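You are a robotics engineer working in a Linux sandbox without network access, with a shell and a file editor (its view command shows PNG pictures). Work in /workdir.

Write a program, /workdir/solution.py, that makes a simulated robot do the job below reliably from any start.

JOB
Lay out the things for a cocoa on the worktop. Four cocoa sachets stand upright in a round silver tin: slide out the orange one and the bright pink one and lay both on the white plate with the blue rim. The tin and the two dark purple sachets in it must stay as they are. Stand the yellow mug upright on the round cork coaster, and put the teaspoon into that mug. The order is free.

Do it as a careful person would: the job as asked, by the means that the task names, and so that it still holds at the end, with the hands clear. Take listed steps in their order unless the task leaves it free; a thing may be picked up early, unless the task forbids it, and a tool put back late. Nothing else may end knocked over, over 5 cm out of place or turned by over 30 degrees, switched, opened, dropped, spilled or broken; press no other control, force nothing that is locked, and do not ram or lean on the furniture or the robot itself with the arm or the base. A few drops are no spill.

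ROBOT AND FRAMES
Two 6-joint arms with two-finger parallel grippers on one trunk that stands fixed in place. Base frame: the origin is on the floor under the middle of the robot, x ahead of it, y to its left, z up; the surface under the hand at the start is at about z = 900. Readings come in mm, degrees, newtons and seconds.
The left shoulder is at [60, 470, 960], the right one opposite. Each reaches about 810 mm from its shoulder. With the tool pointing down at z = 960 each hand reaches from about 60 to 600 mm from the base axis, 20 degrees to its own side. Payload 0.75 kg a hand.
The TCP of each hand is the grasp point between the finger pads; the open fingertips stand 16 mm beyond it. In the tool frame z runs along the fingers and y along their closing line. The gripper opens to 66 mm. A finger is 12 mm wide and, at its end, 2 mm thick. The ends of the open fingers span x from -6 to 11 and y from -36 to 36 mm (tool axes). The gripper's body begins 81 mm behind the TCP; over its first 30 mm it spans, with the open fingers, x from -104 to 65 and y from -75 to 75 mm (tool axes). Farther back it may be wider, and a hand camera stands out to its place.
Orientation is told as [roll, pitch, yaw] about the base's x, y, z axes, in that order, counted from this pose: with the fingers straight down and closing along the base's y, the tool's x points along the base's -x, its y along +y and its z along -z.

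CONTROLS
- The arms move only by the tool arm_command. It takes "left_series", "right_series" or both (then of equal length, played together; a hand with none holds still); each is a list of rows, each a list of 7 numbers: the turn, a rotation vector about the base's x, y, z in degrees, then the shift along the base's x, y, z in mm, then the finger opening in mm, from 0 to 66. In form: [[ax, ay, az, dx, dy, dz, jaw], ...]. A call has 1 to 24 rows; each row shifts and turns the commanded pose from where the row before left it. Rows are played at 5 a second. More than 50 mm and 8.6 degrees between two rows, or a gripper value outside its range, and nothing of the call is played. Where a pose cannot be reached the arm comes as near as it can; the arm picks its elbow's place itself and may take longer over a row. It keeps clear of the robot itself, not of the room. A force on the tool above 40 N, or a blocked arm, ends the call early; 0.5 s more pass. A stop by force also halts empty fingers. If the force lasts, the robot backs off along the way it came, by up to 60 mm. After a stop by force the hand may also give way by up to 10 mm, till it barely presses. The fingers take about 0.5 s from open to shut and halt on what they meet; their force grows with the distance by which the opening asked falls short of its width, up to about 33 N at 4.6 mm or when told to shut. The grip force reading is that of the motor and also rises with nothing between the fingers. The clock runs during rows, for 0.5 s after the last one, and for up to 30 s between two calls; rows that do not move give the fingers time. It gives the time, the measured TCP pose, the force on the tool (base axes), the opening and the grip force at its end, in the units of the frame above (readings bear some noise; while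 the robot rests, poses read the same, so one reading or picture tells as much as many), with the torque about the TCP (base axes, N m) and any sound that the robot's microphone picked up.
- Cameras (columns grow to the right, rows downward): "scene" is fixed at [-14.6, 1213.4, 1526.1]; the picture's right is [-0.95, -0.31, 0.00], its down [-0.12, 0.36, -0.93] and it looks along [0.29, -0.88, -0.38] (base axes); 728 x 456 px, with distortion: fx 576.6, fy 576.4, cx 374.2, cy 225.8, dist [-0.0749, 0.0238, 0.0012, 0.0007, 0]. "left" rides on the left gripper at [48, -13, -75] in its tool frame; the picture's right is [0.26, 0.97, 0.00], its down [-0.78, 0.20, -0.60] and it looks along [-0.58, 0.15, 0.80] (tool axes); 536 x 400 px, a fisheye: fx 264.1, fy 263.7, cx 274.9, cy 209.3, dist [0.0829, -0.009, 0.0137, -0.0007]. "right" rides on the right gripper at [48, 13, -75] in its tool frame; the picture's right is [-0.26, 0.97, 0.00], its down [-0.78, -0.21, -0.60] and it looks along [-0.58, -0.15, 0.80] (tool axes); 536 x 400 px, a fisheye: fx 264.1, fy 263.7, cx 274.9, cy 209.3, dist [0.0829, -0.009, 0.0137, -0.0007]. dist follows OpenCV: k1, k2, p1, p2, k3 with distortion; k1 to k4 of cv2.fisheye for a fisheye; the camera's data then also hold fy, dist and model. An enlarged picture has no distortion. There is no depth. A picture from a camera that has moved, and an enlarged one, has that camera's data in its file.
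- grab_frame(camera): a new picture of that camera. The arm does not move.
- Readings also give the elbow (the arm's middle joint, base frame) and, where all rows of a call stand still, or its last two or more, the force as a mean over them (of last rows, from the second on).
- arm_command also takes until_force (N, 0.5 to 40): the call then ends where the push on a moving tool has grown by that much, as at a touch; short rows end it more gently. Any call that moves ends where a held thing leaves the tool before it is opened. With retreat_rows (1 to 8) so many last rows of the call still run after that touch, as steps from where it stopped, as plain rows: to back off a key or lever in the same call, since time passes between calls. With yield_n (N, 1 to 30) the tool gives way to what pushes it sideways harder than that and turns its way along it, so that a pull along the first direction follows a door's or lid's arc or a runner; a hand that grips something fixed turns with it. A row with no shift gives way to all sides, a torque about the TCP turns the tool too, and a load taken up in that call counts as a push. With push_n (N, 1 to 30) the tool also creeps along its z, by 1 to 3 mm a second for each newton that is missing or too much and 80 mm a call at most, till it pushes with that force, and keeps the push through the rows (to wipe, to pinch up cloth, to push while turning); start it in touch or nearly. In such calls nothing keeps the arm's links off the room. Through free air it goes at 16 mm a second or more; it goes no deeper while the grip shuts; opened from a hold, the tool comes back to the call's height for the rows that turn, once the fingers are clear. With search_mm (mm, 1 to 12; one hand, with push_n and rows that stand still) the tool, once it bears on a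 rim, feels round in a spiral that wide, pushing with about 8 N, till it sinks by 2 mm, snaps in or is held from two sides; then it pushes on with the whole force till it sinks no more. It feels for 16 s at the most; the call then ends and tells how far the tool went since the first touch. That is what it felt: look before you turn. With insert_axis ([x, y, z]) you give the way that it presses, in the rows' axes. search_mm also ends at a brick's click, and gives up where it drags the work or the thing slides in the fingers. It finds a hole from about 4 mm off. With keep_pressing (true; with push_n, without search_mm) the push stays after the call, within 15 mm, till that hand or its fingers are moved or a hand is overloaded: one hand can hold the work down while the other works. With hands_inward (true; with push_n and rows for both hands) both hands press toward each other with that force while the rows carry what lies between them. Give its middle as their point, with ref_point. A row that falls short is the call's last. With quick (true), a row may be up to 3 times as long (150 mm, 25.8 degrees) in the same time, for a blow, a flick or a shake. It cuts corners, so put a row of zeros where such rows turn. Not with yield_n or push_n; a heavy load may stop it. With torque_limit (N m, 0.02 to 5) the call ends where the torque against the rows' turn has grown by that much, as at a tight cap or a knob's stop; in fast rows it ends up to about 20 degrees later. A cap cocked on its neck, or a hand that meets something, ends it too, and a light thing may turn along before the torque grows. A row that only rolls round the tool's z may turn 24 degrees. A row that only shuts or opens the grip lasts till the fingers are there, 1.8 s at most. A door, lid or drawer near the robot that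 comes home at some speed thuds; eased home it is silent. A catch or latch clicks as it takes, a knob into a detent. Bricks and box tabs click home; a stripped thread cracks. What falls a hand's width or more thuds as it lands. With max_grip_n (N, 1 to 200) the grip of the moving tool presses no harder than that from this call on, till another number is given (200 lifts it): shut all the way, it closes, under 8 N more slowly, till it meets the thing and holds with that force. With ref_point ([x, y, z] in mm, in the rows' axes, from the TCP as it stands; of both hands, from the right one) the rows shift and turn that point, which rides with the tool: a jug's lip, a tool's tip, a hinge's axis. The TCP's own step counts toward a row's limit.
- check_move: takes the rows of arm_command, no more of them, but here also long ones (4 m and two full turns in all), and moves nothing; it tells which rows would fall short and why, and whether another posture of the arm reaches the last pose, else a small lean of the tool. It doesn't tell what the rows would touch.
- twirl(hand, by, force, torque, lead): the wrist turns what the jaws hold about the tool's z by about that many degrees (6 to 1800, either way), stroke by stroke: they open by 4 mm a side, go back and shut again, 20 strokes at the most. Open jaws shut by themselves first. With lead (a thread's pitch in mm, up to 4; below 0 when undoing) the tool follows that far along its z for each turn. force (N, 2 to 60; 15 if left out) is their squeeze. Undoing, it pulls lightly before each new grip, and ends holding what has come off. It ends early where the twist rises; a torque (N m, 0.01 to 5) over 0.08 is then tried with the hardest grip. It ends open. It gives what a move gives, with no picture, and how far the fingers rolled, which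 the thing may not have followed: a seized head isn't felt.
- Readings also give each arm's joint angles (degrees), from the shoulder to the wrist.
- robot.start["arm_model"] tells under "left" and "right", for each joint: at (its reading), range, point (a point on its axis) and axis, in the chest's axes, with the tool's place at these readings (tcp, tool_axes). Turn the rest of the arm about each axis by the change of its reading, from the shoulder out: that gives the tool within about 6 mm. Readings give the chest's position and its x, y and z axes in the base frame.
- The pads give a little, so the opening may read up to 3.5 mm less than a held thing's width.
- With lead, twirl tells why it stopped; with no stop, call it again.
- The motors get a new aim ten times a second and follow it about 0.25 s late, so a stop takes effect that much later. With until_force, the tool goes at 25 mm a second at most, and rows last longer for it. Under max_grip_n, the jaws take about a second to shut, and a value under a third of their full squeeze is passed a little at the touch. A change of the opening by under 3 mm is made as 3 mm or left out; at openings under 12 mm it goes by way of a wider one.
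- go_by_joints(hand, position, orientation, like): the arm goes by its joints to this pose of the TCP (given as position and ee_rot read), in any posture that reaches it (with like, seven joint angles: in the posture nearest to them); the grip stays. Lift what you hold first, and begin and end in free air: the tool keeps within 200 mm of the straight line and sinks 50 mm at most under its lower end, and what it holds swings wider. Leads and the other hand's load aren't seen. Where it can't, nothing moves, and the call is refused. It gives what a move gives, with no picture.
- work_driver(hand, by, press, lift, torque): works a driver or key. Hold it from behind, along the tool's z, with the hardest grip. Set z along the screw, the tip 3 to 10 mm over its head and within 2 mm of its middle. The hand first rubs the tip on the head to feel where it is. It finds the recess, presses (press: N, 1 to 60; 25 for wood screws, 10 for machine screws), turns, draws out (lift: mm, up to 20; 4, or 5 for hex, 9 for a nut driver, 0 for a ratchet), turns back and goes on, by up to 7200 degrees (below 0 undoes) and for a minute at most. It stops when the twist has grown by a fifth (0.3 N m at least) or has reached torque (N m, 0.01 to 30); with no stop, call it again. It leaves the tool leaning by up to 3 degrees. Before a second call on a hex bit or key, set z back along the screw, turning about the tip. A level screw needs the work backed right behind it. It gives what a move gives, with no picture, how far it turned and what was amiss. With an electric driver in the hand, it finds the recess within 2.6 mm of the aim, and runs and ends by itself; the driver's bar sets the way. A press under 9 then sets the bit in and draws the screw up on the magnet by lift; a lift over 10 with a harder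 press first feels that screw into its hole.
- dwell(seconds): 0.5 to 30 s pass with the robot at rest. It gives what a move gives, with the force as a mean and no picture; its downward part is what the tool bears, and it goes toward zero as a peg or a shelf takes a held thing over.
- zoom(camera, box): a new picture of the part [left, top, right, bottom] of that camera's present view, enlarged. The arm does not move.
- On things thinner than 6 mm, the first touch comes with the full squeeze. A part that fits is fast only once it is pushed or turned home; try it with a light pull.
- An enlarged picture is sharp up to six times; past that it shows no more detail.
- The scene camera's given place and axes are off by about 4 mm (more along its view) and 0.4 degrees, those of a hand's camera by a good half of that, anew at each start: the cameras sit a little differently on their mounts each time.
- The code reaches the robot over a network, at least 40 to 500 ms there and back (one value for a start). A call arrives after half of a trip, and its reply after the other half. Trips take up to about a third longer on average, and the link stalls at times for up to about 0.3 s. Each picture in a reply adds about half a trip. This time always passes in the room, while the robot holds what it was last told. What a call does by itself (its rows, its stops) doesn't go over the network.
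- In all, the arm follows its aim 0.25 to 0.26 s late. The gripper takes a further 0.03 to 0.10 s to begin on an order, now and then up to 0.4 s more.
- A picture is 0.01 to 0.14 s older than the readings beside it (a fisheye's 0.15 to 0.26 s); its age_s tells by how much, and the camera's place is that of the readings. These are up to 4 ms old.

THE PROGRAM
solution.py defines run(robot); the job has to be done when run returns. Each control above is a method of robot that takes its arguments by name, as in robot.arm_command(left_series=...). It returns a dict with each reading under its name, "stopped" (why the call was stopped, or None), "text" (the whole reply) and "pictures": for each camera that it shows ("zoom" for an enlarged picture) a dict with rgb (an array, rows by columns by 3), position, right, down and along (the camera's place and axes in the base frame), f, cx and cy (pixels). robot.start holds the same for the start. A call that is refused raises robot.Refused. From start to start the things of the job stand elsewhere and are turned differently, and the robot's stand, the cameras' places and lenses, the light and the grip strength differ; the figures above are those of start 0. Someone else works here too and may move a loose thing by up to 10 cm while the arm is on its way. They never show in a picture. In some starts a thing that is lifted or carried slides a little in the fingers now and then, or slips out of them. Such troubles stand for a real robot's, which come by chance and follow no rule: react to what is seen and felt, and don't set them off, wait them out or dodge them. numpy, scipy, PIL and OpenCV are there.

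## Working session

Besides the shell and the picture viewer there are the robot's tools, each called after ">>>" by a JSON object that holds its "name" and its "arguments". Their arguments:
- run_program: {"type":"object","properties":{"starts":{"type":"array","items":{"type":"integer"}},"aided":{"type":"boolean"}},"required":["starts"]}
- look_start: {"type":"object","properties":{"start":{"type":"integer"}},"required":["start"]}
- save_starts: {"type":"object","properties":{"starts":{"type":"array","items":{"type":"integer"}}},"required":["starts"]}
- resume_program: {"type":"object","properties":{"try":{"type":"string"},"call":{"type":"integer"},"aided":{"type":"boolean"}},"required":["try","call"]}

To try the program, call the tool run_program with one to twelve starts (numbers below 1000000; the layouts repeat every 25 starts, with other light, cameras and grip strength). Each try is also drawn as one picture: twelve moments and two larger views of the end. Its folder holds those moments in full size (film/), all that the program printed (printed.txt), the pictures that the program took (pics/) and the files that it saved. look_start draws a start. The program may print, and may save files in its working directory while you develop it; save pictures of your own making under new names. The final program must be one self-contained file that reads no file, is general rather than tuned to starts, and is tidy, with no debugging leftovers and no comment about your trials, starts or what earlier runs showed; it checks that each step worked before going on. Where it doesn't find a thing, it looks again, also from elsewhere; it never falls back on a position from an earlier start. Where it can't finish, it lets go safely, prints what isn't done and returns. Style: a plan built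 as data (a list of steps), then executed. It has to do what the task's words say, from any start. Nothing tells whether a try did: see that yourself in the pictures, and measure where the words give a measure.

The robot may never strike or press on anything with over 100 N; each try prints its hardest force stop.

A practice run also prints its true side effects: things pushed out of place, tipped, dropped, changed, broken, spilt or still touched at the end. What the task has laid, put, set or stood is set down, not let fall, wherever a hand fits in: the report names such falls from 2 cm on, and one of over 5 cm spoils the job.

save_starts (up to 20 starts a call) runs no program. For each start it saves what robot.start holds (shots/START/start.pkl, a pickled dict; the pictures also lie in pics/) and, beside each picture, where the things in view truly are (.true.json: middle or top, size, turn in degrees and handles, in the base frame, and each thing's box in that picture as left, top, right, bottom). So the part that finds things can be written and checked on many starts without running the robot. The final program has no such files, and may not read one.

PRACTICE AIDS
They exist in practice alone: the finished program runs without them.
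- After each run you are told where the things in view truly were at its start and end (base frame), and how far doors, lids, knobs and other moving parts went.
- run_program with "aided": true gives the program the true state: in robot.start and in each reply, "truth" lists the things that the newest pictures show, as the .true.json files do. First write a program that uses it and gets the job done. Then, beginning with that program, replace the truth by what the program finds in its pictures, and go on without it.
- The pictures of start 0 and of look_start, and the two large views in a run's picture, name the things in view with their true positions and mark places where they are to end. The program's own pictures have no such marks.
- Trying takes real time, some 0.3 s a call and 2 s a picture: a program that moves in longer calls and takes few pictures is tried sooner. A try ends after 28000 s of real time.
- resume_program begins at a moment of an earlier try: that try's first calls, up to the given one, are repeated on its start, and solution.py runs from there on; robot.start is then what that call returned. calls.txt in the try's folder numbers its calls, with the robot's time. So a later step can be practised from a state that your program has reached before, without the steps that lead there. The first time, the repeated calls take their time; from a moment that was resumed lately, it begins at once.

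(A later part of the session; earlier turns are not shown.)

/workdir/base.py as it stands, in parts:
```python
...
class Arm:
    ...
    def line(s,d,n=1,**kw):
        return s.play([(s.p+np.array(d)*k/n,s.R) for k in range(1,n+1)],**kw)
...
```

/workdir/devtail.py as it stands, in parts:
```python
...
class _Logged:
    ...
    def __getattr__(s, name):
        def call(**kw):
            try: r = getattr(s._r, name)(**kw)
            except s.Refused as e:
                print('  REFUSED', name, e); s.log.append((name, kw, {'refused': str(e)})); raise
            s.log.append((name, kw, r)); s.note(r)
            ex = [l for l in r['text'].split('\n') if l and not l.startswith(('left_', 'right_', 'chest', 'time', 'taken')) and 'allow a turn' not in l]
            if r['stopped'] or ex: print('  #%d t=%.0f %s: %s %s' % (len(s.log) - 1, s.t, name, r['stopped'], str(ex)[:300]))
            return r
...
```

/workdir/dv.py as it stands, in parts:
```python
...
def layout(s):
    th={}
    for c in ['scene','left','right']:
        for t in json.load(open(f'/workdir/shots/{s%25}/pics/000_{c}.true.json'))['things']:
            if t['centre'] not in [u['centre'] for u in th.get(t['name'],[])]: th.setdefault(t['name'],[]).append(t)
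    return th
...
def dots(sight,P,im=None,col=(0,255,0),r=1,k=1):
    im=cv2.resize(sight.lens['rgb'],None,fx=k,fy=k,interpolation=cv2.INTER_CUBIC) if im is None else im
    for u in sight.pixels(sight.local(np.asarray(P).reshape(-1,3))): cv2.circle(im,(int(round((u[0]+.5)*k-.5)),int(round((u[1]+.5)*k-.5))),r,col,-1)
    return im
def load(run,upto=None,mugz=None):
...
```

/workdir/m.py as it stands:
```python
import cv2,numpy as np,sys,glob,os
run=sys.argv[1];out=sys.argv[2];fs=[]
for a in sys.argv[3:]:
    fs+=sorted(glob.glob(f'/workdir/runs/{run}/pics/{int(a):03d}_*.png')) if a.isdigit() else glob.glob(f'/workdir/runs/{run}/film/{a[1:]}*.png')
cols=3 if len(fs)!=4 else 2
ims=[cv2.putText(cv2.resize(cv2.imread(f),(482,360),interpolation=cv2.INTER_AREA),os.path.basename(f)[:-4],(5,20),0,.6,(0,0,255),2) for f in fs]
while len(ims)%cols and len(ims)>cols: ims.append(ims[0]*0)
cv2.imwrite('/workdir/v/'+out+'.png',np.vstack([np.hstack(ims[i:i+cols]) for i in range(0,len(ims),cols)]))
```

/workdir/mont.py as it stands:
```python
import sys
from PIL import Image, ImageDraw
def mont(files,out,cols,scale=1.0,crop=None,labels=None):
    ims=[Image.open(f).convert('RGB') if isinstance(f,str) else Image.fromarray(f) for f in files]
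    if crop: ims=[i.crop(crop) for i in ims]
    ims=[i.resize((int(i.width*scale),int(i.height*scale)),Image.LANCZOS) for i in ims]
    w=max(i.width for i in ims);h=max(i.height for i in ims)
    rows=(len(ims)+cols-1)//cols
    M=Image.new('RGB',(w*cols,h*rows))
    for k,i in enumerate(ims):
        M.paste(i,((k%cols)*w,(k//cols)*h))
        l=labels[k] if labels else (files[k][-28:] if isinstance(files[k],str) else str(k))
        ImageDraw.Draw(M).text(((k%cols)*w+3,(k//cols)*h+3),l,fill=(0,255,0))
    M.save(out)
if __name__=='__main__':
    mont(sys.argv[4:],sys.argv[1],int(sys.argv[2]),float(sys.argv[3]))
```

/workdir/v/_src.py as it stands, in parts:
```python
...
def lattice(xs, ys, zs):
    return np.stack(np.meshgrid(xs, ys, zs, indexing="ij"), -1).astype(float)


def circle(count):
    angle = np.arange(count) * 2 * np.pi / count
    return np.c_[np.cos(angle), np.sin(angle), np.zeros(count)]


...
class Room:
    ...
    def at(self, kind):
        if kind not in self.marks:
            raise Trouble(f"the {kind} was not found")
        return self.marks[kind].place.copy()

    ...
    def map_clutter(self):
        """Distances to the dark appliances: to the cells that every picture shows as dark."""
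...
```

>>> {"name": "run_program", "arguments": {"starts": [6,13,16,23], "aided": true}}

```text
start 6: the program ran to its end; ended at 377 s after 175 calls; force stops 1, the hardest at 40 N; side effects: none; picture: runs/008_start6/film.png
truly, at the start (base frame, mm): cocoa sachet middle [399.0, 41.0, 971.0], turned -67.0 degrees; side plate middle [342.0, 341.0, 910.0], turned -4.0 degrees; cocoa sachet middle [411.0, 71.0, 974.0], turned -157.0 degrees; mug middle [430.0, -261.0, 944.0], turned -81.0 degrees; cork coaster middle [425.0, -82.0, 902.0], turned -47.0 degrees; teaspoon middle [371.0, 140.0, 904.0], turned 180.0 degrees; mini oven heat dial middle [551.0, 502.0, 1095.0], turned to 0.0 degrees (shut 0.0, open 240.0); mini oven timer middle [551.0, 502.0, 975.0], turned to 0.0 degrees (shut 0.0, open 210.0); sachet tin middle [420.0, 50.0, 957.0], turned 0.0 degrees; air fryer timer middle [561.0, 238.0, 1188.0], turned to 0.0 degrees (shut 0.0, open 210.0); toaster browning dial middle [536.0, -140.0, 938.0], turned to 100.0 degrees (shut 0.0, open 250.0); mini oven door middle [562.0, 706.0, 1062.0], turned to 0.0 degrees (shut 0.0, open 86.0); toaster cancel button middle [540.0, -80.0, 938.0], slid to -0.0 (shut 0.0, open 2.0); air fryer heat dial middle [627.0, 295.0, 1198.0], turned to 0.0 degrees (shut 0.0, open 240.0); air fryer basket middle [572.0, 250.0, 990.0], slid to 0.0 (shut 0.0, open 200.0); toaster lever middle [646.0, -110.0, 1026.0], slid to -0.0 (shut 0.0, open 76.0)
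truly, at the end (base frame, mm): cocoa sachet middle [361.0, 341.0, 915.0], turned -16.0 degrees; side plate middle [342.0, 340.0, 910.0], turned -5.0 degrees; cocoa sachet middle [323.0, 344.0, 917.0], turned 163.0 degrees; mug middle [438.0, -95.0, 949.0], turned -57.0 degrees; cork coaster middle [425.0, -82.0, 902.0], turned -47.0 degrees; teaspoon middle [436.0, -81.0, 965.0], turned 165.0 degrees; second spray bottle trigger middle [489.0, -506.0, 1125.0], turned to -0.0 degrees (shut 0.0, open 20.0); lid middle [548.0, -415.0, 1101.0], turned -160.0 degrees; mini oven heat dial middle [551.0, 502.0, 1095.0], turned to 0.0 degrees (shut 0.0, open 240.0); air fryer timer middle [545.0, 293.0, 1188.0], turned to 0.0 degrees (shut 0.0, open 210.0); spray bottle middle [525.0, -515.0, 1035.0], turned -15.0 degrees; mouthwash bottle middle [548.0, -415.0, 1006.0], turned -160.0 degrees; mini oven timer middle [551.0, 502.0, 975.0], turned to 0.0 degrees (shut 0.0, open 210.0); air fryer basket middle [558.0, 301.0, 990.0], slid to 0.0 (shut 0.0, open 200.0); air fryer heat dial middle [625.0, 328.0, 1198.0], turned to 0.0 degrees (shut 0.0, open 240.0); air fryer middle [654.0, 271.0, 1044.0], turned -107.0 degrees
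truly, parts that move: mini oven heat dial turns from 0 (shut) to 240 (open) degrees: 0 at the start, 0 to 0 on the way, 0 at the end; mini oven timer turns from 0 (shut) to 210 (open) degrees: 0 at the start, 0 to 0 on the way, 0 at the end; air fryer timer turns from 0 (shut) to 210 (open) degrees: 0 at the start, 0 to 0 on the way, 0 at the end; toaster browning dial turns from 0 (shut) to 250 (open) degrees: 100 at the start, 100 to 100 on the way, 100 at the end; mini oven door turns from 0 (shut) to 86 (open) degrees: 0 at the start, 0 to 0 on the way, 0 at the end; toaster cancel button slides from 0 (shut) to 2 (open) mm: -0 at the start, -0 to -0 on the way, -0 at the end; air fryer heat dial turns from 0 (shut) to 240 (open) degrees: 0 at the start, 0 to 0 on the way, 0 at the end; air fryer basket slides from 0 (shut) to 200 (open) mm: 0 at the start, 0 to 0.5 on the way, 0 at the end
hardest at 40 N']
  #135 t=292 arm_command: None ['stops so far: 1, the hardest at 40 N']
Trouble: the spoon was not found.
  #137 t=300 arm_command: None ['stops so far: 1, the hardest at 40 N']
  #138 t=301 arm_command: None ['stops so far: 1, the hardest at 40 N']
  #139 t=302 arm_command: None ['stops so far: 1, the hardest at 40 N']
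  #140 t=304 arm_command: None ['stops so far: 1, the hardest at 40 N']
  #141 t=305 arm_command: None ['stops so far: 1, the hardest at 40 N']
  #142 t=307 arm_command: None ['stops so far: 1, the hardest at 40 N']
  #143 t=308 arm_command: None ['stops so far: 1, the hardest at 40 N']
  #144 t=310 arm_command: None ['stops so far: 1, the hardest at 40 N']
  #145 t=316 arm_command: None ['stops so far: 1, the hardest at 40 N']
  #146 t=318 arm_command: None ['stops so far: 1, the hardest at 40 N']
  #147 t=322 arm_command: None ['stops so far: 1, the hardest at 40 N']
  #149 t=324 arm_command: None ['stops so far: 1, the hardest at 40 N']
  #151 t=332 arm_command: None ['stops so far: 1, the hardest at 40 N']
  #152 t=333 arm_command: None ['stops so far: 1, the hardest at 40 N']
  #154 t=336 arm_command: None ['stops so far: 1, the hardest at 40 N']
  #155 t=338 arm_command: None ['stops so far: 1, the hardest at 40 N']
  #157 t=340 arm_command: None ['stops so far: 1, the hardest at 40 N']
  #158 t=341 arm_command: None ['stops so far: 1, the hardest at 40 N']
  #159 t=342 arm_command: None ['stops so far: 1, the hardest at 40 N']
  #160 t=344 arm_command: None ['stops so far: 1, the hardest at 40 N']
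  #161 t=346 arm_command: None ['stops so far: 1, the hardest at 40 N']
  #163 t=352 arm_command: None ['stops so far: 1, the hardest at 40 N']
  #164 t=353 arm_command: None ['stops so far: 1, the hardest at 40 N']
  #166 t=356 arm_command: None ['stops so far: 1, the hardest at 40 N']
  #167 t=357 arm_command: None ['stops so far: 1, the hardest at 40 N']
  #168 t=358 arm_command: None ['stops so far: 1, the hardest at 40 N']
  #169 t=360 arm_command: None ['stops so far: 1, the hardest at 40 N']
  #170 t=361 arm_command: None ['stops so far: 1, the hardest at 40 N']
  #171 t=363 arm_command: None ['stops so far: 1, the hardest at 40 N']
  #172 t=366 arm_command: None ['stops so far: 1, the hardest at 40 N']
the spoon in the mug True
  #174 t=372 arm_command: None ['stops so far: 1, the hardest at 40 N']
  #175 t=377 arm_command: None ['stops so far: 1, the hardest at 40 N']
real 1911 s, cpu 58 s, robot 377 s, 176 calls

start 13: the program ran to its end; ended at 292 s after 114 calls; force stops 0; side effects: none; picture: runs/008_start13/film.png
truly, at the start (base frame, mm): cocoa sachet middle [399.0, -9.0, 971.0], turned -67.0 degrees; side plate middle [364.0, 283.0, 910.0], turned 23.0 degrees; cocoa sachet middle [411.0, 21.0, 974.0], turned -157.0 degrees; mug middle [451.0, -292.0, 944.0], turned 125.0 degrees; cork coaster middle [453.0, -127.0, 902.0], turned -156.0 degrees; teaspoon middle [281.0, 10.0, 904.0], turned -84.0 degrees; mini oven heat dial middle [551.0, 452.0, 1095.0], turned to 0.0 degrees (shut 0.0, open 240.0); cocoa sachet middle [429.0, -21.0, 974.0], turned 23.0 degrees; mini oven timer middle [551.0, 452.0, 975.0], turned to 0.0 degrees (shut 0.0, open 210.0); cocoa sachet middle [441.0, 9.0, 971.0], turned 113.0 degrees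; sachet tin middle [420.0, 0.0, 957.0], turned 0.0 degrees; toaster browning dial middle [537.0, -190.0, 938.0], turned to 100.0 degrees (shut 0.0, open 250.0); mini oven door middle [561.0, 656.0, 1062.0], turned to 0.0 degrees (shut 0.0, open 86.0); toaster cancel button middle [540.0, -130.0, 938.0], slid to -0.0 (shut 0.0, open 2.0); toaster lever middle [646.0, -160.0, 1026.0], slid to -0.0 (shut 0.0, open 76.0); air fryer timer middle [561.0, 188.0, 1188.0], turned to 0.0 degrees (shut 0.0, open 210.0)
truly, at the end (base frame, mm): cocoa sachet middle [387.0, 278.0, 923.0], turned -14.0 degrees; side plate middle [364.0, 283.0, 910.0], turned 23.0 degrees; cocoa sachet middle [348.0, 288.0, 917.0], turned 165.0 degrees; mug middle [441.0, -115.0, 949.0], turned 145.0 degrees; cork coaster middle [453.0, -127.0, 902.0], turned -156.0 degrees; teaspoon middle [437.0, -120.0, 969.0], turned -14.0 degrees; second spray bottle trigger middle [490.0, -556.0, 1125.0], turned to -0.0 degrees (shut 0.0, open 20.0); lid middle [548.0, -465.0, 1101.0], turned -160.0 degrees; mouthwash bottle middle [548.0, -465.0, 1006.0], turned -160.0 degrees; spray bottle middle [525.0, -565.0, 1035.0], turned -15.0 degrees; air fryer timer middle [561.0, 188.0, 1188.0], turned to 0.0 degrees (shut 0.0, open 210.0); air fryer heat dial middle [627.0, 245.0, 1198.0], turned to 0.0 degrees (shut 0.0, open 240.0); mini oven door middle [561.0, 656.0, 1062.0], turned to 0.0 degrees (shut 0.0, open 86.0); air fryer basket middle [572.0, 200.0, 990.0], slid to 0.0 (shut 0.0, open 200.0); toaster browning dial middle [537.0, -190.0, 938.0], turned to 100.0 degrees (shut 0.0, open 250.0); toaster cancel button middle [540.0, -130.0, 938.0], slid to -0.0 (shut 0.0, open 2.0)
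truly, parts that move: mini oven heat dial turns from 0 (shut) to 240 (open) degrees: 0 at the start, 0 to 0 on the way, 0 at the end; mini oven timer turns from 0 (shut) to 210 (open) degrees: 0 at the start, 0 to 0 on the way, 0 at the end; toaster browning dial turns from 0 (shut) to 250 (open) degrees: 100 at the start, 100 to 100 on the way, 100 at the end; mini oven door turns from 0 (shut) to 86 (open) degrees: 0 at the start, 0 to 0 on the way, 0 at the end; toaster cancel button slides from 0 (shut) to 2 (open) mm: -0 at the start, -0 to -0 on the way, -0 at the end; toaster lever slides from 0 (shut) to 76 (open) mm: -0 at the start, -0 to -0 on the way, -0 at the end; air fryer timer turns from 0 (shut) to 210 (open) degrees: 0 at the start, 0 to 0 on the way, 0 at the end; air fryer heat dial turns from 0 (shut) to 240 (open) degrees: 0 at the start, 0 to 0 on the way, 0 at the end
the pink sachet on the plate True
the orange sachet on the plate True
the mug on the coaster True
the spoon in the mug True
real 1304 s, cpu 36 s, robot 292 s, 115 calls

start 16: the program ran to its end; ended at 551 s after 237 calls; force stops 0; side effects: none; picture: runs/008_start16/film.png
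truly, at the start (base frame, mm): cocoa sachet middle [399.0, 41.0, 971.0], turned -67.0 degrees; side plate middle [369.0, 313.0, 910.0], turned 158.0 degrees; cocoa sachet middle [411.0, 71.0, 974.0], turned -157.0 degrees; mug middle [462.0, -229.0, 944.0], turned 90.0 degrees; cork coaster middle [358.0, -94.0, 902.0], turned -16.0 degrees; teaspoon middle [307.0, 73.0, 904.0], turned 90.0 degrees; cocoa sachet middle [429.0, 29.0, 974.0], turned 23.0 degrees; cocoa sachet middle [441.0, 59.0, 971.0], turned 113.0 degrees; sachet tin middle [420.0, 50.0, 957.0], turned 0.0 degrees; air fryer timer middle [561.0, 238.0, 1188.0], turned to 0.0 degrees (shut 0.0, open 210.0); toaster browning dial middle [536.0, -140.0, 938.0], turned to 100.0 degrees (shut 0.0, open 250.0); toaster cancel button middle [540.0, -80.0, 938.0], slid to -0.0 (shut 0.0, open 2.0); air fryer basket middle [572.0, 250.0, 990.0], slid to 0.0 (shut 0.0, open 200.0); air fryer heat dial middle [627.0, 295.0, 1198.0], turned to 0.0 degrees (shut 0.0, open 240.0); toaster lever middle [646.0, -110.0, 1026.0], slid to -0.0 (shut 0.0, open 76.0); lid middle [548.0, -415.0, 1101.0], turned -160.0 degrees
truly, at the end (base frame, mm): cocoa sachet middle [376.0, 312.0, 915.0], turned -14.0 degrees; side plate middle [369.0, 313.0, 910.0], turned 158.0 degrees; cocoa sachet middle [351.0, 315.0, 917.0], turned 166.0 degrees; mug middle [368.0, -78.0, 949.0], turned 85.0 degrees; cork coaster middle [358.0, -94.0, 902.0], turned -16.0 degrees; teaspoon middle [361.0, 355.0, 921.0], turned 143.0 degrees; second spray bottle trigger middle [489.0, -506.0, 1125.0], turned to -0.0 degrees (shut 0.0, open 20.0); lid middle [548.0, -415.0, 1101.0], turned -160.0 degrees; mini oven heat dial middle [551.0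, 502.0, 1095.0], turned to 0.0 degrees (shut 0.0, open 240.0); spray bottle middle [525.0, -515.0, 1035.0], turned -15.0 degrees; mouthwash bottle middle [548.0, -415.0, 1006.0], turned -160.0 degrees; air fryer timer middle [561.0, 238.0, 1188.0], turned to 0.0 degrees (shut 0.0, open 210.0); mini oven timer middle [551.0, 502.0, 975.0], turned to 0.0 degrees (shut 0.0, open 210.0); air fryer heat dial middle [627.0, 295.0, 1198.0], turned to 0.0 degrees (shut 0.0, open 240.0); air fryer basket middle [572.0, 250.0, 990.0], slid to 0.0 (shut 0.0, open 200.0); mini oven door middle [562.0, 706.0, 1062.0], turned to 0.0 degrees (shut 0.0, open 86.0)
truly, parts that move: air fryer timer turns from 0 (shut) to 210 (open) degrees: 0 at the start, 0 to 0 on the way, 0 at the end; toaster browning dial turns from 0 (shut) to 250 (open) degrees: 100 at the start, 100 to 100 on the way, 100 at the end; toaster cancel button slides from 0 (shut) to 2 (open) mm: -0 at the start, -0 to -0 on the way, -0 at the end; air fryer basket slides from 0 (shut) to 200 (open) mm: 0 at the start, 0 to 0 on the way, 0 at the end; air fryer heat dial turns from 0 (shut) to 240 (open) degrees: 0 at the start, 0 to 0 on the way, 0 at the end; toaster lever slides from 0 (shut) to 76 (open) mm: -0 at the start, -0 to -0 on the way, -0 at the end; mini oven heat dial turns from 0 (shut) to 240 (open) degrees: 0 at the start, 0 to 0 on the way, 0 at the end; mini oven timer turns from 0 (shut) to 210 (open) degrees: 0 at the start, 0 to 0 on the way, 0 at the end
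the pink sachet on the plate True
the orange sachet on the plate True
Trouble: the mug has been moved.
the mug on the coaster True
Trouble: no way to put the spoon into the mug.
Trouble: no way to set the spoon down.
  #154 t=340 arm_command: stopped in row 13 (left hand): the held thing left the tool; the commanded pose is now the measured one ['heard: thud', 'stopped in row 13 (left hand): the held thing left the tool; the commanded pose is now the measured one']
Trouble: the spoon was not found.
Trouble: the spoon was not found.
Trouble: the spoon was not found.
Trouble: the spoon was not found.
the spoon in the mug False
real 3032 s, cpu 108 s, robot 551 s, 238 calls

start 23: the program ran to its end; ended at 290 s after 120 calls; force stops 0; side effects: none; picture: runs/008_start23/film.png
truly, at the start (base frame, mm): cocoa sachet middle [399.0, 91.0, 971.0], turned -67.0 degrees; side plate middle [403.0, 356.0, 910.0], turned 91.0 degrees; cocoa sachet middle [411.0, 121.0, 974.0], turned -157.0 degrees; mug middle [399.0, -178.0, 944.0], turned 0.0 degrees; cork coaster middle [397.0, -13.0, 902.0], turned 13.0 degrees; teaspoon middle [384.0, 184.0, 904.0], turned -1.0 degrees; second spray bottle trigger middle [490.0, -456.0, 1125.0], turned to -0.0 degrees (shut 0.0, open 20.0); cocoa sachet middle [429.0, 79.0, 974.0], turned 23.0 degrees; cocoa sachet middle [441.0, 109.0, 971.0], turned 113.0 degrees; lid middle [548.0, -365.0, 1101.0], turned -160.0 degrees; sachet tin middle [420.0, 100.0, 957.0], turned 0.0 degrees; spray bottle middle [525.0, -465.0, 1035.0], turned -15.0 degrees; mouthwash bottle middle [548.0, -365.0, 1006.0], turned -160.0 degrees; air fryer timer middle [561.0, 288.0, 1188.0], turned to 0.0 degrees (shut 0.0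, open 210.0); air fryer basket middle [572.0, 300.0, 990.0], slid to 0.0 (shut 0.0, open 200.0); toaster browning dial middle [537.0, -90.0, 938.0], turned to 100.0 degrees (shut 0.0, open 250.0)
truly, at the end (base frame, mm): cocoa sachet middle [429.0, 346.0, 917.0], turned 165.0 degrees; side plate middle [403.0, 356.0, 910.0], turned 91.0 degrees; cocoa sachet middle [386.0, 358.0, 917.0], turned 165.0 degrees; mug middle [416.0, -14.0, 949.0], turned 1.0 degrees; cork coaster middle [397.0, -13.0, 902.0], turned 13.0 degrees; teaspoon middle [406.0, -17.0, 965.0], turned 155.0 degrees; second spray bottle trigger middle [490.0, -456.0, 1125.0], turned to -0.0 degrees (shut 0.0, open 20.0); lid middle [548.0, -365.0, 1101.0], turned -160.0 degrees; spray bottle middle [525.0, -465.0, 1035.0], turned -15.0 degrees; mini oven heat dial middle [551.0, 552.0, 1095.0], turned to 0.0 degrees (shut 0.0, open 240.0); mouthwash bottle middle [548.0, -365.0, 1006.0], turned -160.0 degrees; mini oven timer middle [551.0, 552.0, 975.0], turned to 0.0 degrees (shut 0.0, open 210.0); air fryer basket middle [572.0, 300.0, 990.0], slid to 0.0 (shut 0.0, open 200.0); cocoa sachet middle [441.0, 109.0, 971.0], turned 113.0 degrees; sachet tin middle [420.0, 100.0, 957.0], turned 0.0 degrees; cocoa sachet middle [429.0, 79.0, 974.0], turned 23.0 degrees
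truly, parts that move: second spray bottle trigger turns from 0 (shut) to 20 (open) degrees: -0 at the start, -0 to -0 on the way, -0 at the end; air fryer timer turns from 0 (shut) to 210 (open) degrees: 0 at the start, 0 to 0 on the way, 0 at the end; air fryer basket slides from 0 (shut) to 200 (open) mm: 0 at the start, 0 to 0 on the way, 0 at the end; toaster browning dial turns from 0 (shut) to 250 (open) degrees: 100 at the start, 100 to 100 on the way, 100 at the end; mini oven heat dial turns from 0 (shut) to 240 (open) degrees: 0 at the start, 0 to 0 on the way, 0 at the end; mini oven timer turns from 0 (shut) to 210 (open) degrees: 0 at the start, 0 to 0 on the way, 0 at the end; air fryer heat dial turns from 0 (shut) to 240 (open) degrees: 0 at the start, 0 to 0 on the way, 0 at the end; toaster lever slides from 0 (shut) to 76 (open) mm: -0 at the start, -0 to -0 on the way, -0 at the end
the pink sachet on the plate True
the orange sachet on the plate True
the mug on the coaster True
the spoon in the mug True
real 1315 s, cpu 34 s, robot 290 s, 121 calls
```

```bash
cd /workdir; sed -i "s/'chest', 'time', 'taken'))/'chest', 'time', 'taken', 'stops so far', 'stopped in row'))/" devtail.py; grep -v "stops so far: 1, the hardest at 40 N'\]$" runs/008_start6/printed.txt | cut -c1-250; grep -m2 "40 N" runs/008_start6/printed.txt | cut -c1-400; python3 an.py 008*; grep -v " glide\| grip" runs/008_start6/dev.txt | sed -n '/HOLD mug/,$p' | cut -c1-150 | head -60
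```

```text
the pink sachet on the plate True
the orange sachet on the plate True
the mug on the coaster True
Trouble: no way to put the spoon into the mug.
  #114 t=243 arm_command: stopped in row 3 (left hand): the force on the tool passed its limit at 40 N (the readings are from after the stop); the commanded pose is now the measured one ['stops so far: 1, the hardest at 40 N', 'stopped in row 3 (left
Trouble: the left hand was stopped.
Trouble: the spoon was not found.
the spoon in the mug True
real 1911 s, cpu 58 s, robot 377 s, 176 calls
  #114 t=243 arm_command: stopped in row 3 (left hand): the force on the tool passed its limit at 40 N (the readings are from after the stop); the commanded pose is now the measured one ['stops so far: 1, the hardest at 40 N', 'stopped in row 3 (left hand): the force on the tool passed its limit at 40 N (the readings are from after the stop); the commanded pose is now the measured one']
  #115 t=244 go_by_joints: None ['stops so far: 1, the hardest at 40 N']
008_start13
  #29 sachet141 in hand [-47.  -1.  43.] -> [-47.   3.  47.] tilt 89 at [346. 287. 968.] open 21.0
  #32 side plate in hand [-36. -17.  65.] -> [-40. -16.  58.] tilt 0 at [364. 283. 910.] open 21.0
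  #33 sachet141 free [345. 288. 923.] -> [348. 288. 917.] tilt 90 yaw 165.0 (released)
  #50 sachet135 in hand [-47.  -2.  40.] -> [-47.   4.  40.] tilt 86 at [385. 278. 977.] open 7.8
  #52 sachet135 in hand [-47.   4.  40.] -> [-49.  -1.  41.] tilt 38 at [ 307.  295. 1036.] open 7.8
  #54 sachet135 in hand [-49.  -1.  41.] -> [-48.   4.  40.] tilt 86 at [384. 277. 972.] open 7.8
  #57 side plate in hand [-41. -30.  56.] -> [-45. -25.  46.] tilt 0 at [364. 283. 910.] open 7.8
  #57 sachet141 in hand [-48. -41.  43.] -> [-52. -36.  34.] tilt 90 at [348. 288. 917.] open 7.8
  #58 sachet135 free [385. 277. 930.] -> [387. 278. 923.] tilt 89 yaw -14.0 (released)
  #98 teaspoon in hand [-35.   0.  32.] -> [-41.  -8.  37.] tilt 106 at [ 419.  -72. 1196.] open 12.8
  #107 teaspoon free [ 452. -123.  981.] -> [ 437. -120.  969.] tilt 123 yaw -14.0 (released)
008_start16
  #39 side plate in hand [-39. -23.  63.] -> [-44. -23.  55.] tilt 0 at [369. 313. 910.] open 21.3
  #40 sachet141 free [350. 317. 920.] -> [352. 316. 917.] tilt 89 yaw 164.0 (released)
  #58 sachet135 in hand [-42.  -3.  46.] -> [-44.  -0.  44.] tilt 82 at [ 403.  304. 1022.] open 22.5
  #70 side plate in hand [-38. -45.  56.] -> [-39. -42.  54.] tilt 0 at [369. 313. 910.] open 22.5
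  #71 side plate in hand [-39. -42.  54.] -> [-45. -39.  44.] tilt 0 at [369. 313. 910.] open 22.5
  #72 sachet135 free [402. 304. 926.] -> [398. 307. 917.] tilt 89 yaw -17.0 (released)
  #83 mug free [ 462. -229.  944.] -> [ 511. -276.  944.] tilt 0 yaw 88.0 
  #111 mug in hand [-30. -50.  17.] -> [-27. -51.  21.] tilt 4 at [ 506. -277.  950.] open 6.9
  #154 sachet135 free [398. 307. 917.] -> [376. 312. 915.] tilt 89 yaw -14.0 
  #154 teaspoon free [ 424.  189. 1055.] -> [361. 355. 921.] tilt 177 yaw 143.0 (released)
008_start23
  #33 sachet141 in hand [-46.   2.  51.] -> [-43.  -7.  40.] tilt 87 at [379. 357. 962.] open 21.5
  #36 side plate in hand [-35. -30.  55.] -> [-40. -29.  47.] tilt 0 at [403. 356. 910.] open 21.5
  #37 sachet141 free [383. 359. 919.] -> [386. 358. 917.] tilt 89 yaw 165.0 (released)
  #57 sachet135 in hand [-37.   6.  41.] -> [-46.   5.  40.] tilt 72 at [ 416.  252. 1142.] open 21.5
  #58 sachet135 in hand [-46.   5.  40.] -> [-43.  -5.  40.] tilt 87 at [428. 349. 962.] open 21.5
  #62 side plate in hand [-35.  23.  59.] -> [-39.  25.  52.] tilt 0 at [403. 356. 910.] open 21.3
  #62 sachet141 in hand [-36.  41.  52.] -> [-41.  42.  45.] tilt 89 at [386. 358. 917.] open 21.3
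  #63 sachet135 free [432. 345. 921.] -> [429. 346. 917.] tilt 89 yaw 165.0 (released)
  #108 teaspoon in hand [-35.  -8.  27.] -> [-35.   8.  26.] tilt 67 at [ 366.   86. 1131.] open 12.3
  #109 teaspoon in hand [-35.   8.  26.] -> [-26.  11.  25.] tilt 90 at [ 398.  -13. 1084.] open 12.3
  #112 teaspoon in hand [-26.  11.  25.] -> [-28.  14.  26.] tilt 90 at [401. -15. 989.] open 12.3
  #113 mug in hand [-57.   9.  56.] -> [-48.  10.  53.] tilt 0 at [416. -14. 949.] open 12.3
  #114 teaspoon free [400. -14. 979.] -> [406. -17. 965.] tilt 56 yaw 155.0 (released)
008_start6
  #32 sachet141 in hand [-54.   3.  54.] -> [-54.  -2.  55.] tilt 0 at [ 415.   64. 1105.] open 21.3
  #33 sachet141 in hand [-54.  -2.  55.] -> [-52. -11.  42.] tilt 85 at [319. 337. 959.] open 21.3
  #35 sachet141 in hand [-52. -11.  42.] -> [-51.  -7.  49.] tilt 34 at [ 313.  383. 1037.] open 21.3
  #37 sachet141 in hand [-51.  -7.  49.] -> [-54. -12.  41.] tilt 85 at [320. 345. 959.] open 21.3
  #40 side plate in hand [-45. -34.  58.] -> [-50. -36.  47.] tilt 0 at [342. 341. 910.] open 21.3
  #41 sachet141 free [321. 346. 920.] -> [322. 344. 917.] tilt 90 yaw 163.0 (released)
  #56 sachet135 in hand [-32.   4.  30.] -> [-35.  -1.  29.] tilt 1 at [ 403.   43. 1099.] open 21.3
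  #57 sachet135 in hand [-35.  -1.  29.] -> [-37.  -6.  40.] tilt 82 at [ 366.  339. 1014.] open 21.3
  #60 sachet135 in hand [-38.  -8.  40.] -> [-33.  -5.  36.] tilt 46 at [ 294.  322. 1004.] open 21.3
  #62 sachet135 in hand [-33.  -5.  36.] -> [-37.  -8.  41.] tilt 88 at [366. 337. 960.] open 21.3
  #66 side plate in hand [-34. -31.  58.] -> [-39. -30.  48.] tilt 0 at [342. 340. 910.] open 21.3
  #66 sachet141 in hand [-38. -50.  51.] -> [-43. -49.  42.] tilt 90 at [323. 344. 917.] open 21.3
  #113 teaspoon in hand [-5. -2. 17.] -> [ 6.  4. 21.] tilt 0 at [ 334. -172.  928.] open 7.3
  #116 teaspoon in hand [ 4.  3. 21.] -> [ 4. -1. 18.] tilt 67 at [ 388.  -54. 1070.] open 7.3
  #119 teaspoon in hand [ 4. -1. 18.] -> [ 3. -3. 20.] tilt 56 at [ 320. -127. 1014.] open 7.3
  #121 teaspoon in hand [ 3. -3. 20.] -> [ 9. -0. 16.] tilt 47 at [ 320.  141. 1053.] open 7.3
  #125 teaspoon in hand [ 9.  2. 14.] -> [ 6. -2. 18.] tilt 58 at [ 300.  -27. 1047.] open 7.3
  #127 teaspoon in hand [ 6. -2. 18.] -> [-2. -3. 22.] tilt 68 at [ 323. -160. 1023.] open 7.3
  #129 teaspoon in hand [-2. -3. 22.] -> [ 5. -1. 18.] tilt 44 at [ 433.  167. 1053.] open 7.3
  #131 teaspoon in hand [ 5. -1. 18.] -> [ 6. -1. 15.] tilt 46 at [ 427.  320. 1062.] open 7.3
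  #135 teaspoon in hand [ 4. -3. 16.] -> [ 1.  1. 18.] tilt 82 at [ 364. -183. 1015.] open 7.3
  #137 teaspoon in hand [ 1.  1. 18.] -> [ 6.  3. 23.] tilt 4 at [ 303. -148.  995.] open 7.3
  #163 teaspoon in hand [-35.  -5.  21.] -> [-42.  10.  34.] tilt 90 at [ 428.  -82. 1086.] open 11.9
  #166 teaspoon in hand [-43.  10.  34.] -> [-42.  15.  34.] tilt 91 at [ 430.  -76. 1000.] open 11.9
  #170 teaspoon free [431. -79. 984.] -> [436. -81. 965.] tilt 56 yaw 165.0 (released)
#84 HOLD mug w5.0 [ 423.8 -238.7  987.4]
#88 HOLD mug w5.0 [ 421.1  -76.9 1006. ]
#94 travel r [ 384  -64 1087] h3 t17 r76 err [ 1.2 -1.1 -0.5] o 65.8
#95 look {'mug': [427, -78, 992], 'coaster': [422, -77, 903]} 306.0
#97 travel l [ 366  169 1033] h-90 t18 r-165 err [ 2.2 -5.2 -8.1] o 66.1
#98 look {} 306.0
#99 travel l [330 145 990] h-0 t32 r-0 err [-2.8  2.   2.4] o 66.1
#100 look {} 306.0
#110 HOLD spoon w7.2 [436.9 145.3 903.4]
#113 travel l [ 326 -161  948] h-60 t32 r-0 err [ 0.  -2.1 -3.2] o 7.3
#114 recover TROUBLE the left hand was stopped
#117 travel l [ 373  -47 1089] h-25 t38 r167 err [ 0.4  1.  -4.9] o 7.3
#118 look {'tin': [417, 54, 1015]} 306.0
#119 travel l [ 309 -116 1022] h-52 t29 r139 err [ 0.9 -0.6  6.3] o 7.3
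#120 look {'coaster': [422, -77, 903]} 306.0
#121 travel l [ 315  138 1073] h30 t18 r-165 err [-4.6  5.  -3.8] o 7.3
#122 look {'plate': [338, 346, 915], 'tin': [417, 54, 1015]} 306.0
#123 travel l [ 324  330 1073] h60 t18 r-165 err [-0.2  0.1  1.9] o 7.3
#124 look {'plate': [338, 346, 915]} 306.0
#125 travel l [ 287  -19 1065] h-27 t29 r-178 err [ 1.1  1.6 -4.4] o 7.3
#126 look {'tin': [417, 55, 1015]} 306.0
#127 travel l [ 313 -144 1037] h-65 t44 r139 err [ 0.9 -1.3 -2.1] o 7.3
#128 look {'coaster': [422, -77, 903]} 306.0
#129 travel l [ 423  175 1072] h-11 t15 r152 err [ 1.1 -1.7 -1.4] o 7.3
#130 look {'plate': [338, 346, 915]} 306.0
#131 travel l [ 427  334 1073] h45 t18 r-165 err [ -7.8 -11.4   5.5] o 7.3
#132 look {} 306.0
#133 travel l [ 336  -39 1091] h-14 t40 r-147 err [14.3  7.  -5.1] o 7.3
#134 look {} 306.0
#135 travel l [ 354 -170 1027] h-39 t53 r-176 err [-3.3 -0.2 -3. ] o 7.3
#136 look {'mug': [427, -77, 992]} 306.0
#138 travel l [ 307 -160  948] h-75 t32 r-0 err [ 2.9 -2.1  4.4] o 7.3
#147 travel r [ 413 -121 1103] h73 t27 r147 err [  4.2  -1.6 -11.4] o 65.8
#148 look {'mug': [427, -77, 992], 'coaster': [422, -78, 903]} 303.0
#149 travel r [ 319 -196 1037] h105 t18 r165 err [ 0.1  0.8 -1.5] o 65.8
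#150 look {'coaster': [422, -78, 903]} 303.0
#152 travel r [ 325 -230  993] h105 t24 r0 err [1.5 1.3 2.9] o 65.8
#153 look {} 303.0
#160 HOLD spoon w12.1 [ 326.4 -233.2  900.2]
#163 travel r [ 413  -77 1128] h-0 t66 r180 err [-1.  -3.7 -4.8] o 11.9
#172 travel r [ 384  -89 1103] h8 t26 r-170 err [ 0.  -0.8  0.9] o 66.1
#173 look {'mug': [428, -77, 992], 'coaster': [423, -78, 903], 'tin': [418, 54, 1015]} 303.0
```

View /workdir/runs/008_start6/film.png

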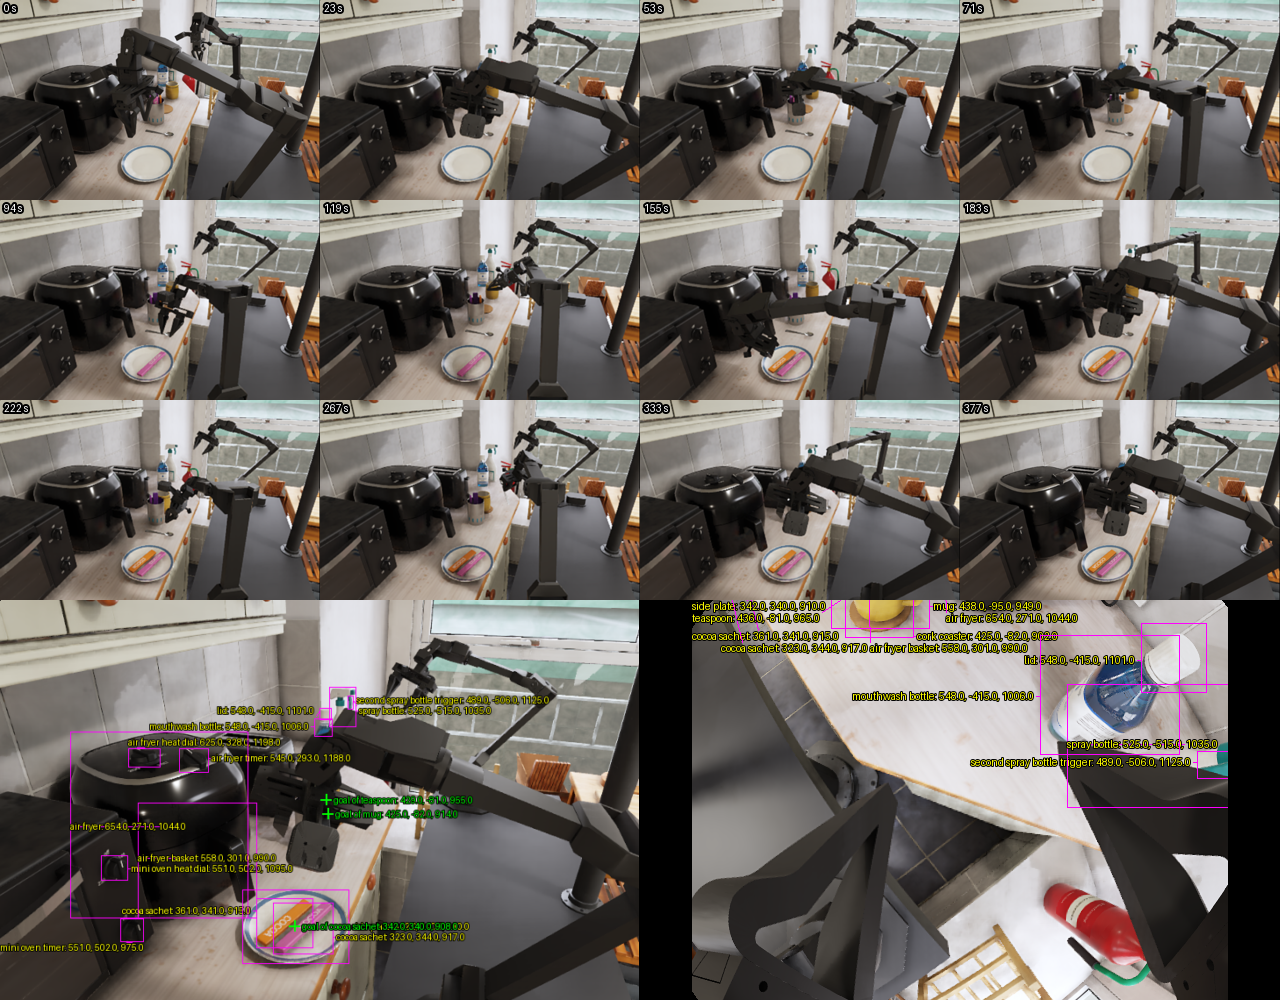

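```bash
cd /workdir && python3 - <<'EOF'
import pickle,numpy as np
np.set_printoptions(precision=0,suppress=True,linewidth=200)
log=pickle.load(open('runs/008_start6/log.pkl','rb'));last=None
for i,(n,k,r) in enumerate(log):
    for t in r.get('truth') or []:
        if t['name']=='air fryer basket' and t['centre']!=last: last=t['centre'];print(i,t['name'],last)
for i in list(range(110,116))+list(range(129,134)):
    n,k,r=log[i]
    if 'left_position' in r: print(i,n,r['left_position'],r['left_ee_rot'],'F',r['left_contact_force'],r['left_joint angles'],'elbow',r['left_elbow'],len(k.get('left_series',[])),[ (t['centre'],t['tilt'],t['foot_top_z']) for t in r.get('truth') or [] if t['name']=='teaspoon'])
print(np.array(log[114][1]['left_series']))
print(np.array(log[131][1]['left_series']))
EOF
sed -n '/^#100/,/^#117/p' runs/008_start6/dev.txt | cut -c1-120
```

```text
0 air fryer basket [572.0, 250.0, 990.0]
131 air fryer basket [558.0, 301.0, 990.0]
110 arm_command [358.6, 143.2, 915.9] [-4.5, -29.5, 5.4] F [-1.1, -2.3, 12.5] [58.1, 11.7, 0.0, 108.9, -33.9, 46.3, 83.3] elbow [122.9, 368.9, 1241.9] 3 [([371.0, 140.0, 904.0], 0, [900.0, 908.0])]
111 arm_command [356.4, 142.1, 949.4] [-4.5, -28.9, 4.9] F [-0.9, 1.6, -9.7] [58.1, 8.7, 0.0, 105.6, -30.1, 51.6, 78.0] elbow [115.1, 381.1, 1246.9] 6 [([369.0, 140.0, 937.0], 1, [932.0, 942.0])]
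113 arm_command [328.9, -167.5, 949.0] [-5.7, -32.9, -55.6] F [-11.7, 27.8, -4.8] [67.3, 58.1, 0.0, 22.7, -0.8, 66.0, 10.2] elbow [170.1, 206.1, 1067.9] 21 [([334.0, -172.0, 928.0], 0, [924.0, 933.0])]
114 arm_command [329.5, -162.1, 924.5] [-5.6, -31.8, -55.4] F [1.6, -3.0, 0.9] [67.1, 55.5, 0.0, 32.1, -0.7, 60.2, 10.2] elbow [169.0, 211.1, 1080.9] 3 [([334.0, -168.0, 904.0], 0, [900.0, 908.0])]
115 go_by_joints [329.3, -162.0, 924.5] [-5.7, -31.8, -55.4] F [-10.3, 28.0, -3.9] [67.1, 55.4, 0.0, 32.2, -0.6, 60.2, 10.2] elbow [169.0, 211.1, 1080.9] 0 [([334.0, -168.0, 904.0], 0, [900.0, 908.0])]
129 arm_command [424.4, 166.2, 1070.1] [11.0, 10.4, -160.1] F [16.5, -14.5, 7.7] [41.4, 12.9, 0.0, 72.5, -3.7, 80.0, -119.6] elbow [153.9, 387.1, 1239.0] 19 [([433.0, 167.0, 1053.0], 44, [1003.0, 1103.0])]
131 arm_command [419.1, 314.7, 1075.2] [0.9, 13.4, -149.2] F [8.4, -15.2, 3.2] [29.1, 0.8, 0.0, 87.3, -11.2, 84.4, -119.9] elbow [116.0, 439.1, 1259.1] 7 [([427.0, 320.0, 1062.0], 46, [1010.0, 1114.0])]
133 arm_command [350.3, -35.9, 1082.5] [-20.2, 32.5, 130.6] F [-11.0, 23.9, -10.4] [70.0, 32.3, 0.0, 46.5, -30.7, 79.1, -153.5] elbow [132.0, 272.2, 1181.8] 16 [([364.0, -39.0, 1073.0], 65, [1011.0, 1135.0])]
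[[-1. -0.  0.  2.  4.  7.  0.]
 [-0.  0.  0.  0.  1. -7.  0.]
 [ 0.  0.  0.  0.  0.  0.  0.]]
[[ 3.  1.  3.  5. 35. -1.  0.]
 [ 3.  0.  3.  3. 32. -1.  0.]
 [ 2.  0.  3.  0. 32. -1.  0.]
 [ 2.  1.  3. -2. 32. -1.  0.]
 [ 2.  1.  3. -4. 31. -1.  0.]
 [ 0.  0.  0.  0.  0.  0.  0.]
 [ 0.  0.  0.  0.  0.  0.  0.]]
#100 look {} 306.0
#101  grip l 26 -> 25.9 N 0.1
#102  glide l [350 145 939] h-0 t32 r-0 err [-0.4  1.7 -2.4] o 25.9 
#103  glide l [350 145 939] h-0 t32 r-0 err [ 0.7  0.3 -0.4] o 25.9 
#105  glide l [358 145 923] h-0 t32 r-0 err [0.3 1.3 0.1] o 25.9 
#106  glide l [358 145 923] h-0 t32 r-0 err [-0.6  0.6 -1.3] o 25.9 
#107  glide l [358 145 923] h-0 t32 r-0 err [-0.9 -0.1 -1.2] o 25.9 
#108  glide l [358 145 923] h-0 t32 r-0 err [-0.3 -0.7  0.7] o 25.9 
#109  glide l [358 145 914] h-0 t32 r-0 err [ 0.1 -0.2  6.8] o 26.2 
#110  grip l 0 -> 7.3 N 32.2
#110 HOLD spoon w7.2 [436.9 145.3 903.4]
#111  glide l [358 145 953] h-0 t32 r-0 err [-0.6  0.1  1.1] o 7.3 
#113 travel l [ 326 -161  948] h-60 t32 r-0 err [ 0.  -2.1 -3.2] o 7.3
#114  glide l [ 326 -161  930] h-60 t32 r-0 err [ 0.2  3.5 -9.7] o 7.3 STOP
#114 recover TROUBLE the left hand was stopped
#117 travel l [ 373  -47 1089] h-25 t38 r167 err [ 0.4  1.  -4.9] o 7.3
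```

```bash
cd /workdir && cat > t23.py <<'EOF'
from dv import *
ims=[]
for run in sys.argv[1:]:
    job,out=load(run,upto=22);room=job.room;room.sights=room.sights[:8];room.map_clutter()
    solid=room.clutter<0;H=np.where(solid,room.GRID[...,2],900).max(2)
    im=cv2.applyColorMap(np.uint8((H-900)),cv2.COLORMAP_JET)[::-1,::-1,::-1];im=cv2.resize(im,None,fx=6,fy=6,interpolation=0).copy()
    y0=room.at('tin')[1]
    f=lambda x,y:(int((632-y)/8*6+3),int((618-x)/8*6+3))
    cv2.rectangle(im,f(440,y0+185),f(530,y0+215),(255,255,255),1);cv2.circle(im,f(420,y0),30,(255,255,255));cv2.line(im,f(530,640),f(530,-440),(255,255,255))
    ims.append(im)
    m=(abs(room.GRID[0,:,0,1]-y0-200)<30);print(run,'top of handle by x:',H[8:26][:,m].max(1))
mont(ims,'v/a.png',1)
EOF
python3 t23.py 008_start6 008_start13 008_start16 008_start23; python3 m.py 008_start6 b 19 20 21 22 23 24 25; ls runs/008_start6/pics/*png | xargs -n1 basename | tr '\n' ' '
```

```text
008_start6 top of handle by x: [ 900.  900.  900.  900.  900.  900.  996. 1004.  996.  980.  900.  900.  900.  900.  900.  900.  900.  900.]
008_start13 top of handle by x: [ 900.  900.  900.  900.  900.  900.  948. 1020. 1020. 1012. 1004.  900.  900.  900.  900.  900.  900.  948.]
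008_start16 top of handle by x: [ 900.  900.  900.  900.  900.  900.  972. 1020. 1012. 1012.  900.  900.  900.  900.  900.  900.  900.  932.]
008_start23 top of handle by x: [ 900.  900.  900.  900.  900.  900.  900.  996.  996.  988. 1004.  996. 1004. 1004. 1020. 1012. 1028. 1028.]
000_left.png 000_right.png 000_scene.png 006_right.png 010_right.png 012_right.png 018_left.png 022_left.png 024_left.png 028_left.png 033_left.png 045_left.png 047_left.png 050_left.png 057_left.png 060_left.png 064_left.png 068_left.png 077_left.png 079_left.png 082_left.png 090_left.png 095_right.png 097_right.png 103_right.png 111_right.png 119_right.png 123_left.png 125_left.png 130_left.png 139_left.png 146_left.png 148_left.png 150_left.png 152_left.png 155_left.png 157_left.png 159_left.png 162_left.png 164_left.png 166_left.png 180_right.png 182_right.png 186_right.png 189_right.png 195_right.png 199_right.png 207_right.png 
```

View /workdir/v/a.png

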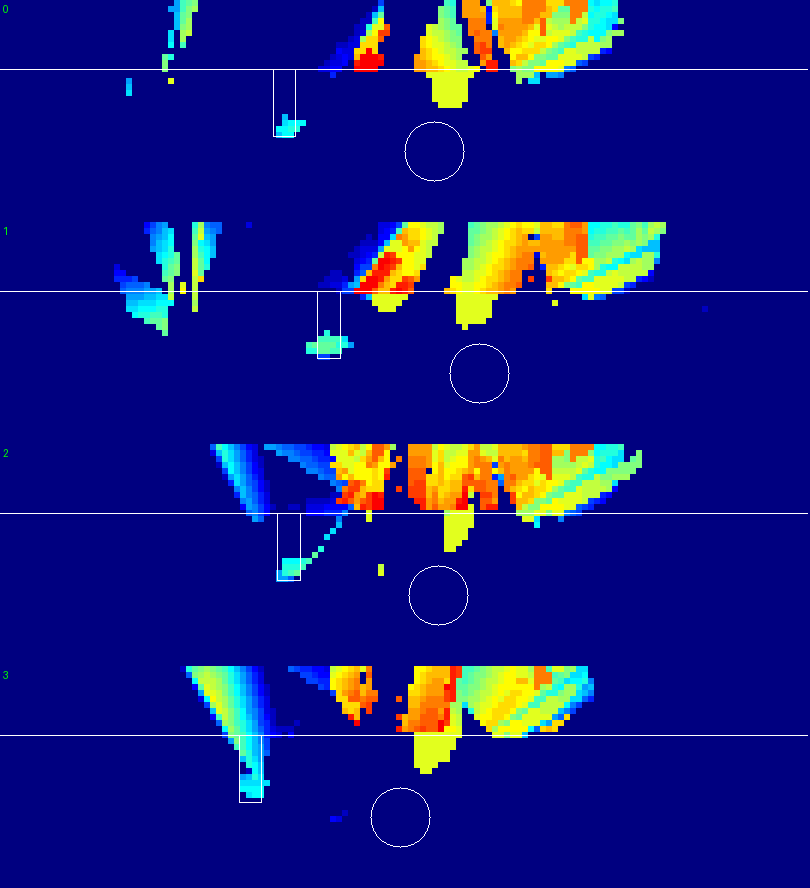

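```bash
cd /workdir && python3 - <<'EOF'
from dv import *
th=layout(6)
for k in th:
    if 'fryer' in k or 'toaster' in k or 'oven' in k: t=th[k][0];print(k,{a:b for a,b in t.items() if a in('centre','size','yaw','handles','foot_top_z')})
ims=[]
for run in ('008_start6','008_start23'):
    job,out=load(run,upto=22);y0=job.room.at('tin')[1]
    for i,S,_ in out[:6]:
        if S.arm.name=='left':
            P=np.concatenate([lattice([x],[y0+185,y0+215],np.arange(930,1041,10)).reshape(-1,3) for x in(440,470)]+[lattice(np.arange(440,531,10),[y0+185,y0+215],[1040]).reshape(-1,3)])
            ims.append(dots(S,P))
mont(ims,'v/a.png',3,0.9)
EOF
```

```text
mini oven heat dial {'centre': [551.0, 502.0, 1095.0], 'handles': [[548.0, 502.0, 1095.0]]}
mini oven timer {'centre': [551.0, 502.0, 975.0], 'handles': [[548.0, 502.0, 975.0]]}
air fryer timer {'centre': [561.0, 238.0, 1188.0], 'handles': [[560.0, 238.0, 1190.0]]}
toaster browning dial {'centre': [536.0, -140.0, 938.0], 'handles': [[536.0, -140.0, 938.0]]}
mini oven door {'centre': [562.0, 706.0, 1062.0], 'handles': [[516.0, 706.0, 1135.0]]}
toaster cancel button {'centre': [540.0, -80.0, 938.0], 'handles': [[538.0, -80.0, 938.0]]}
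air fryer heat dial {'centre': [627.0, 295.0, 1198.0], 'handles': [[627.0, 295.0, 1200.0]]}
air fryer basket {'centre': [572.0, 250.0, 990.0], 'handles': [[456.0, 250.0, 990.0]]}
toaster lever {'centre': [646.0, -110.0, 1026.0], 'handles': [[527.0, -110.0, 1063.0]]}
```

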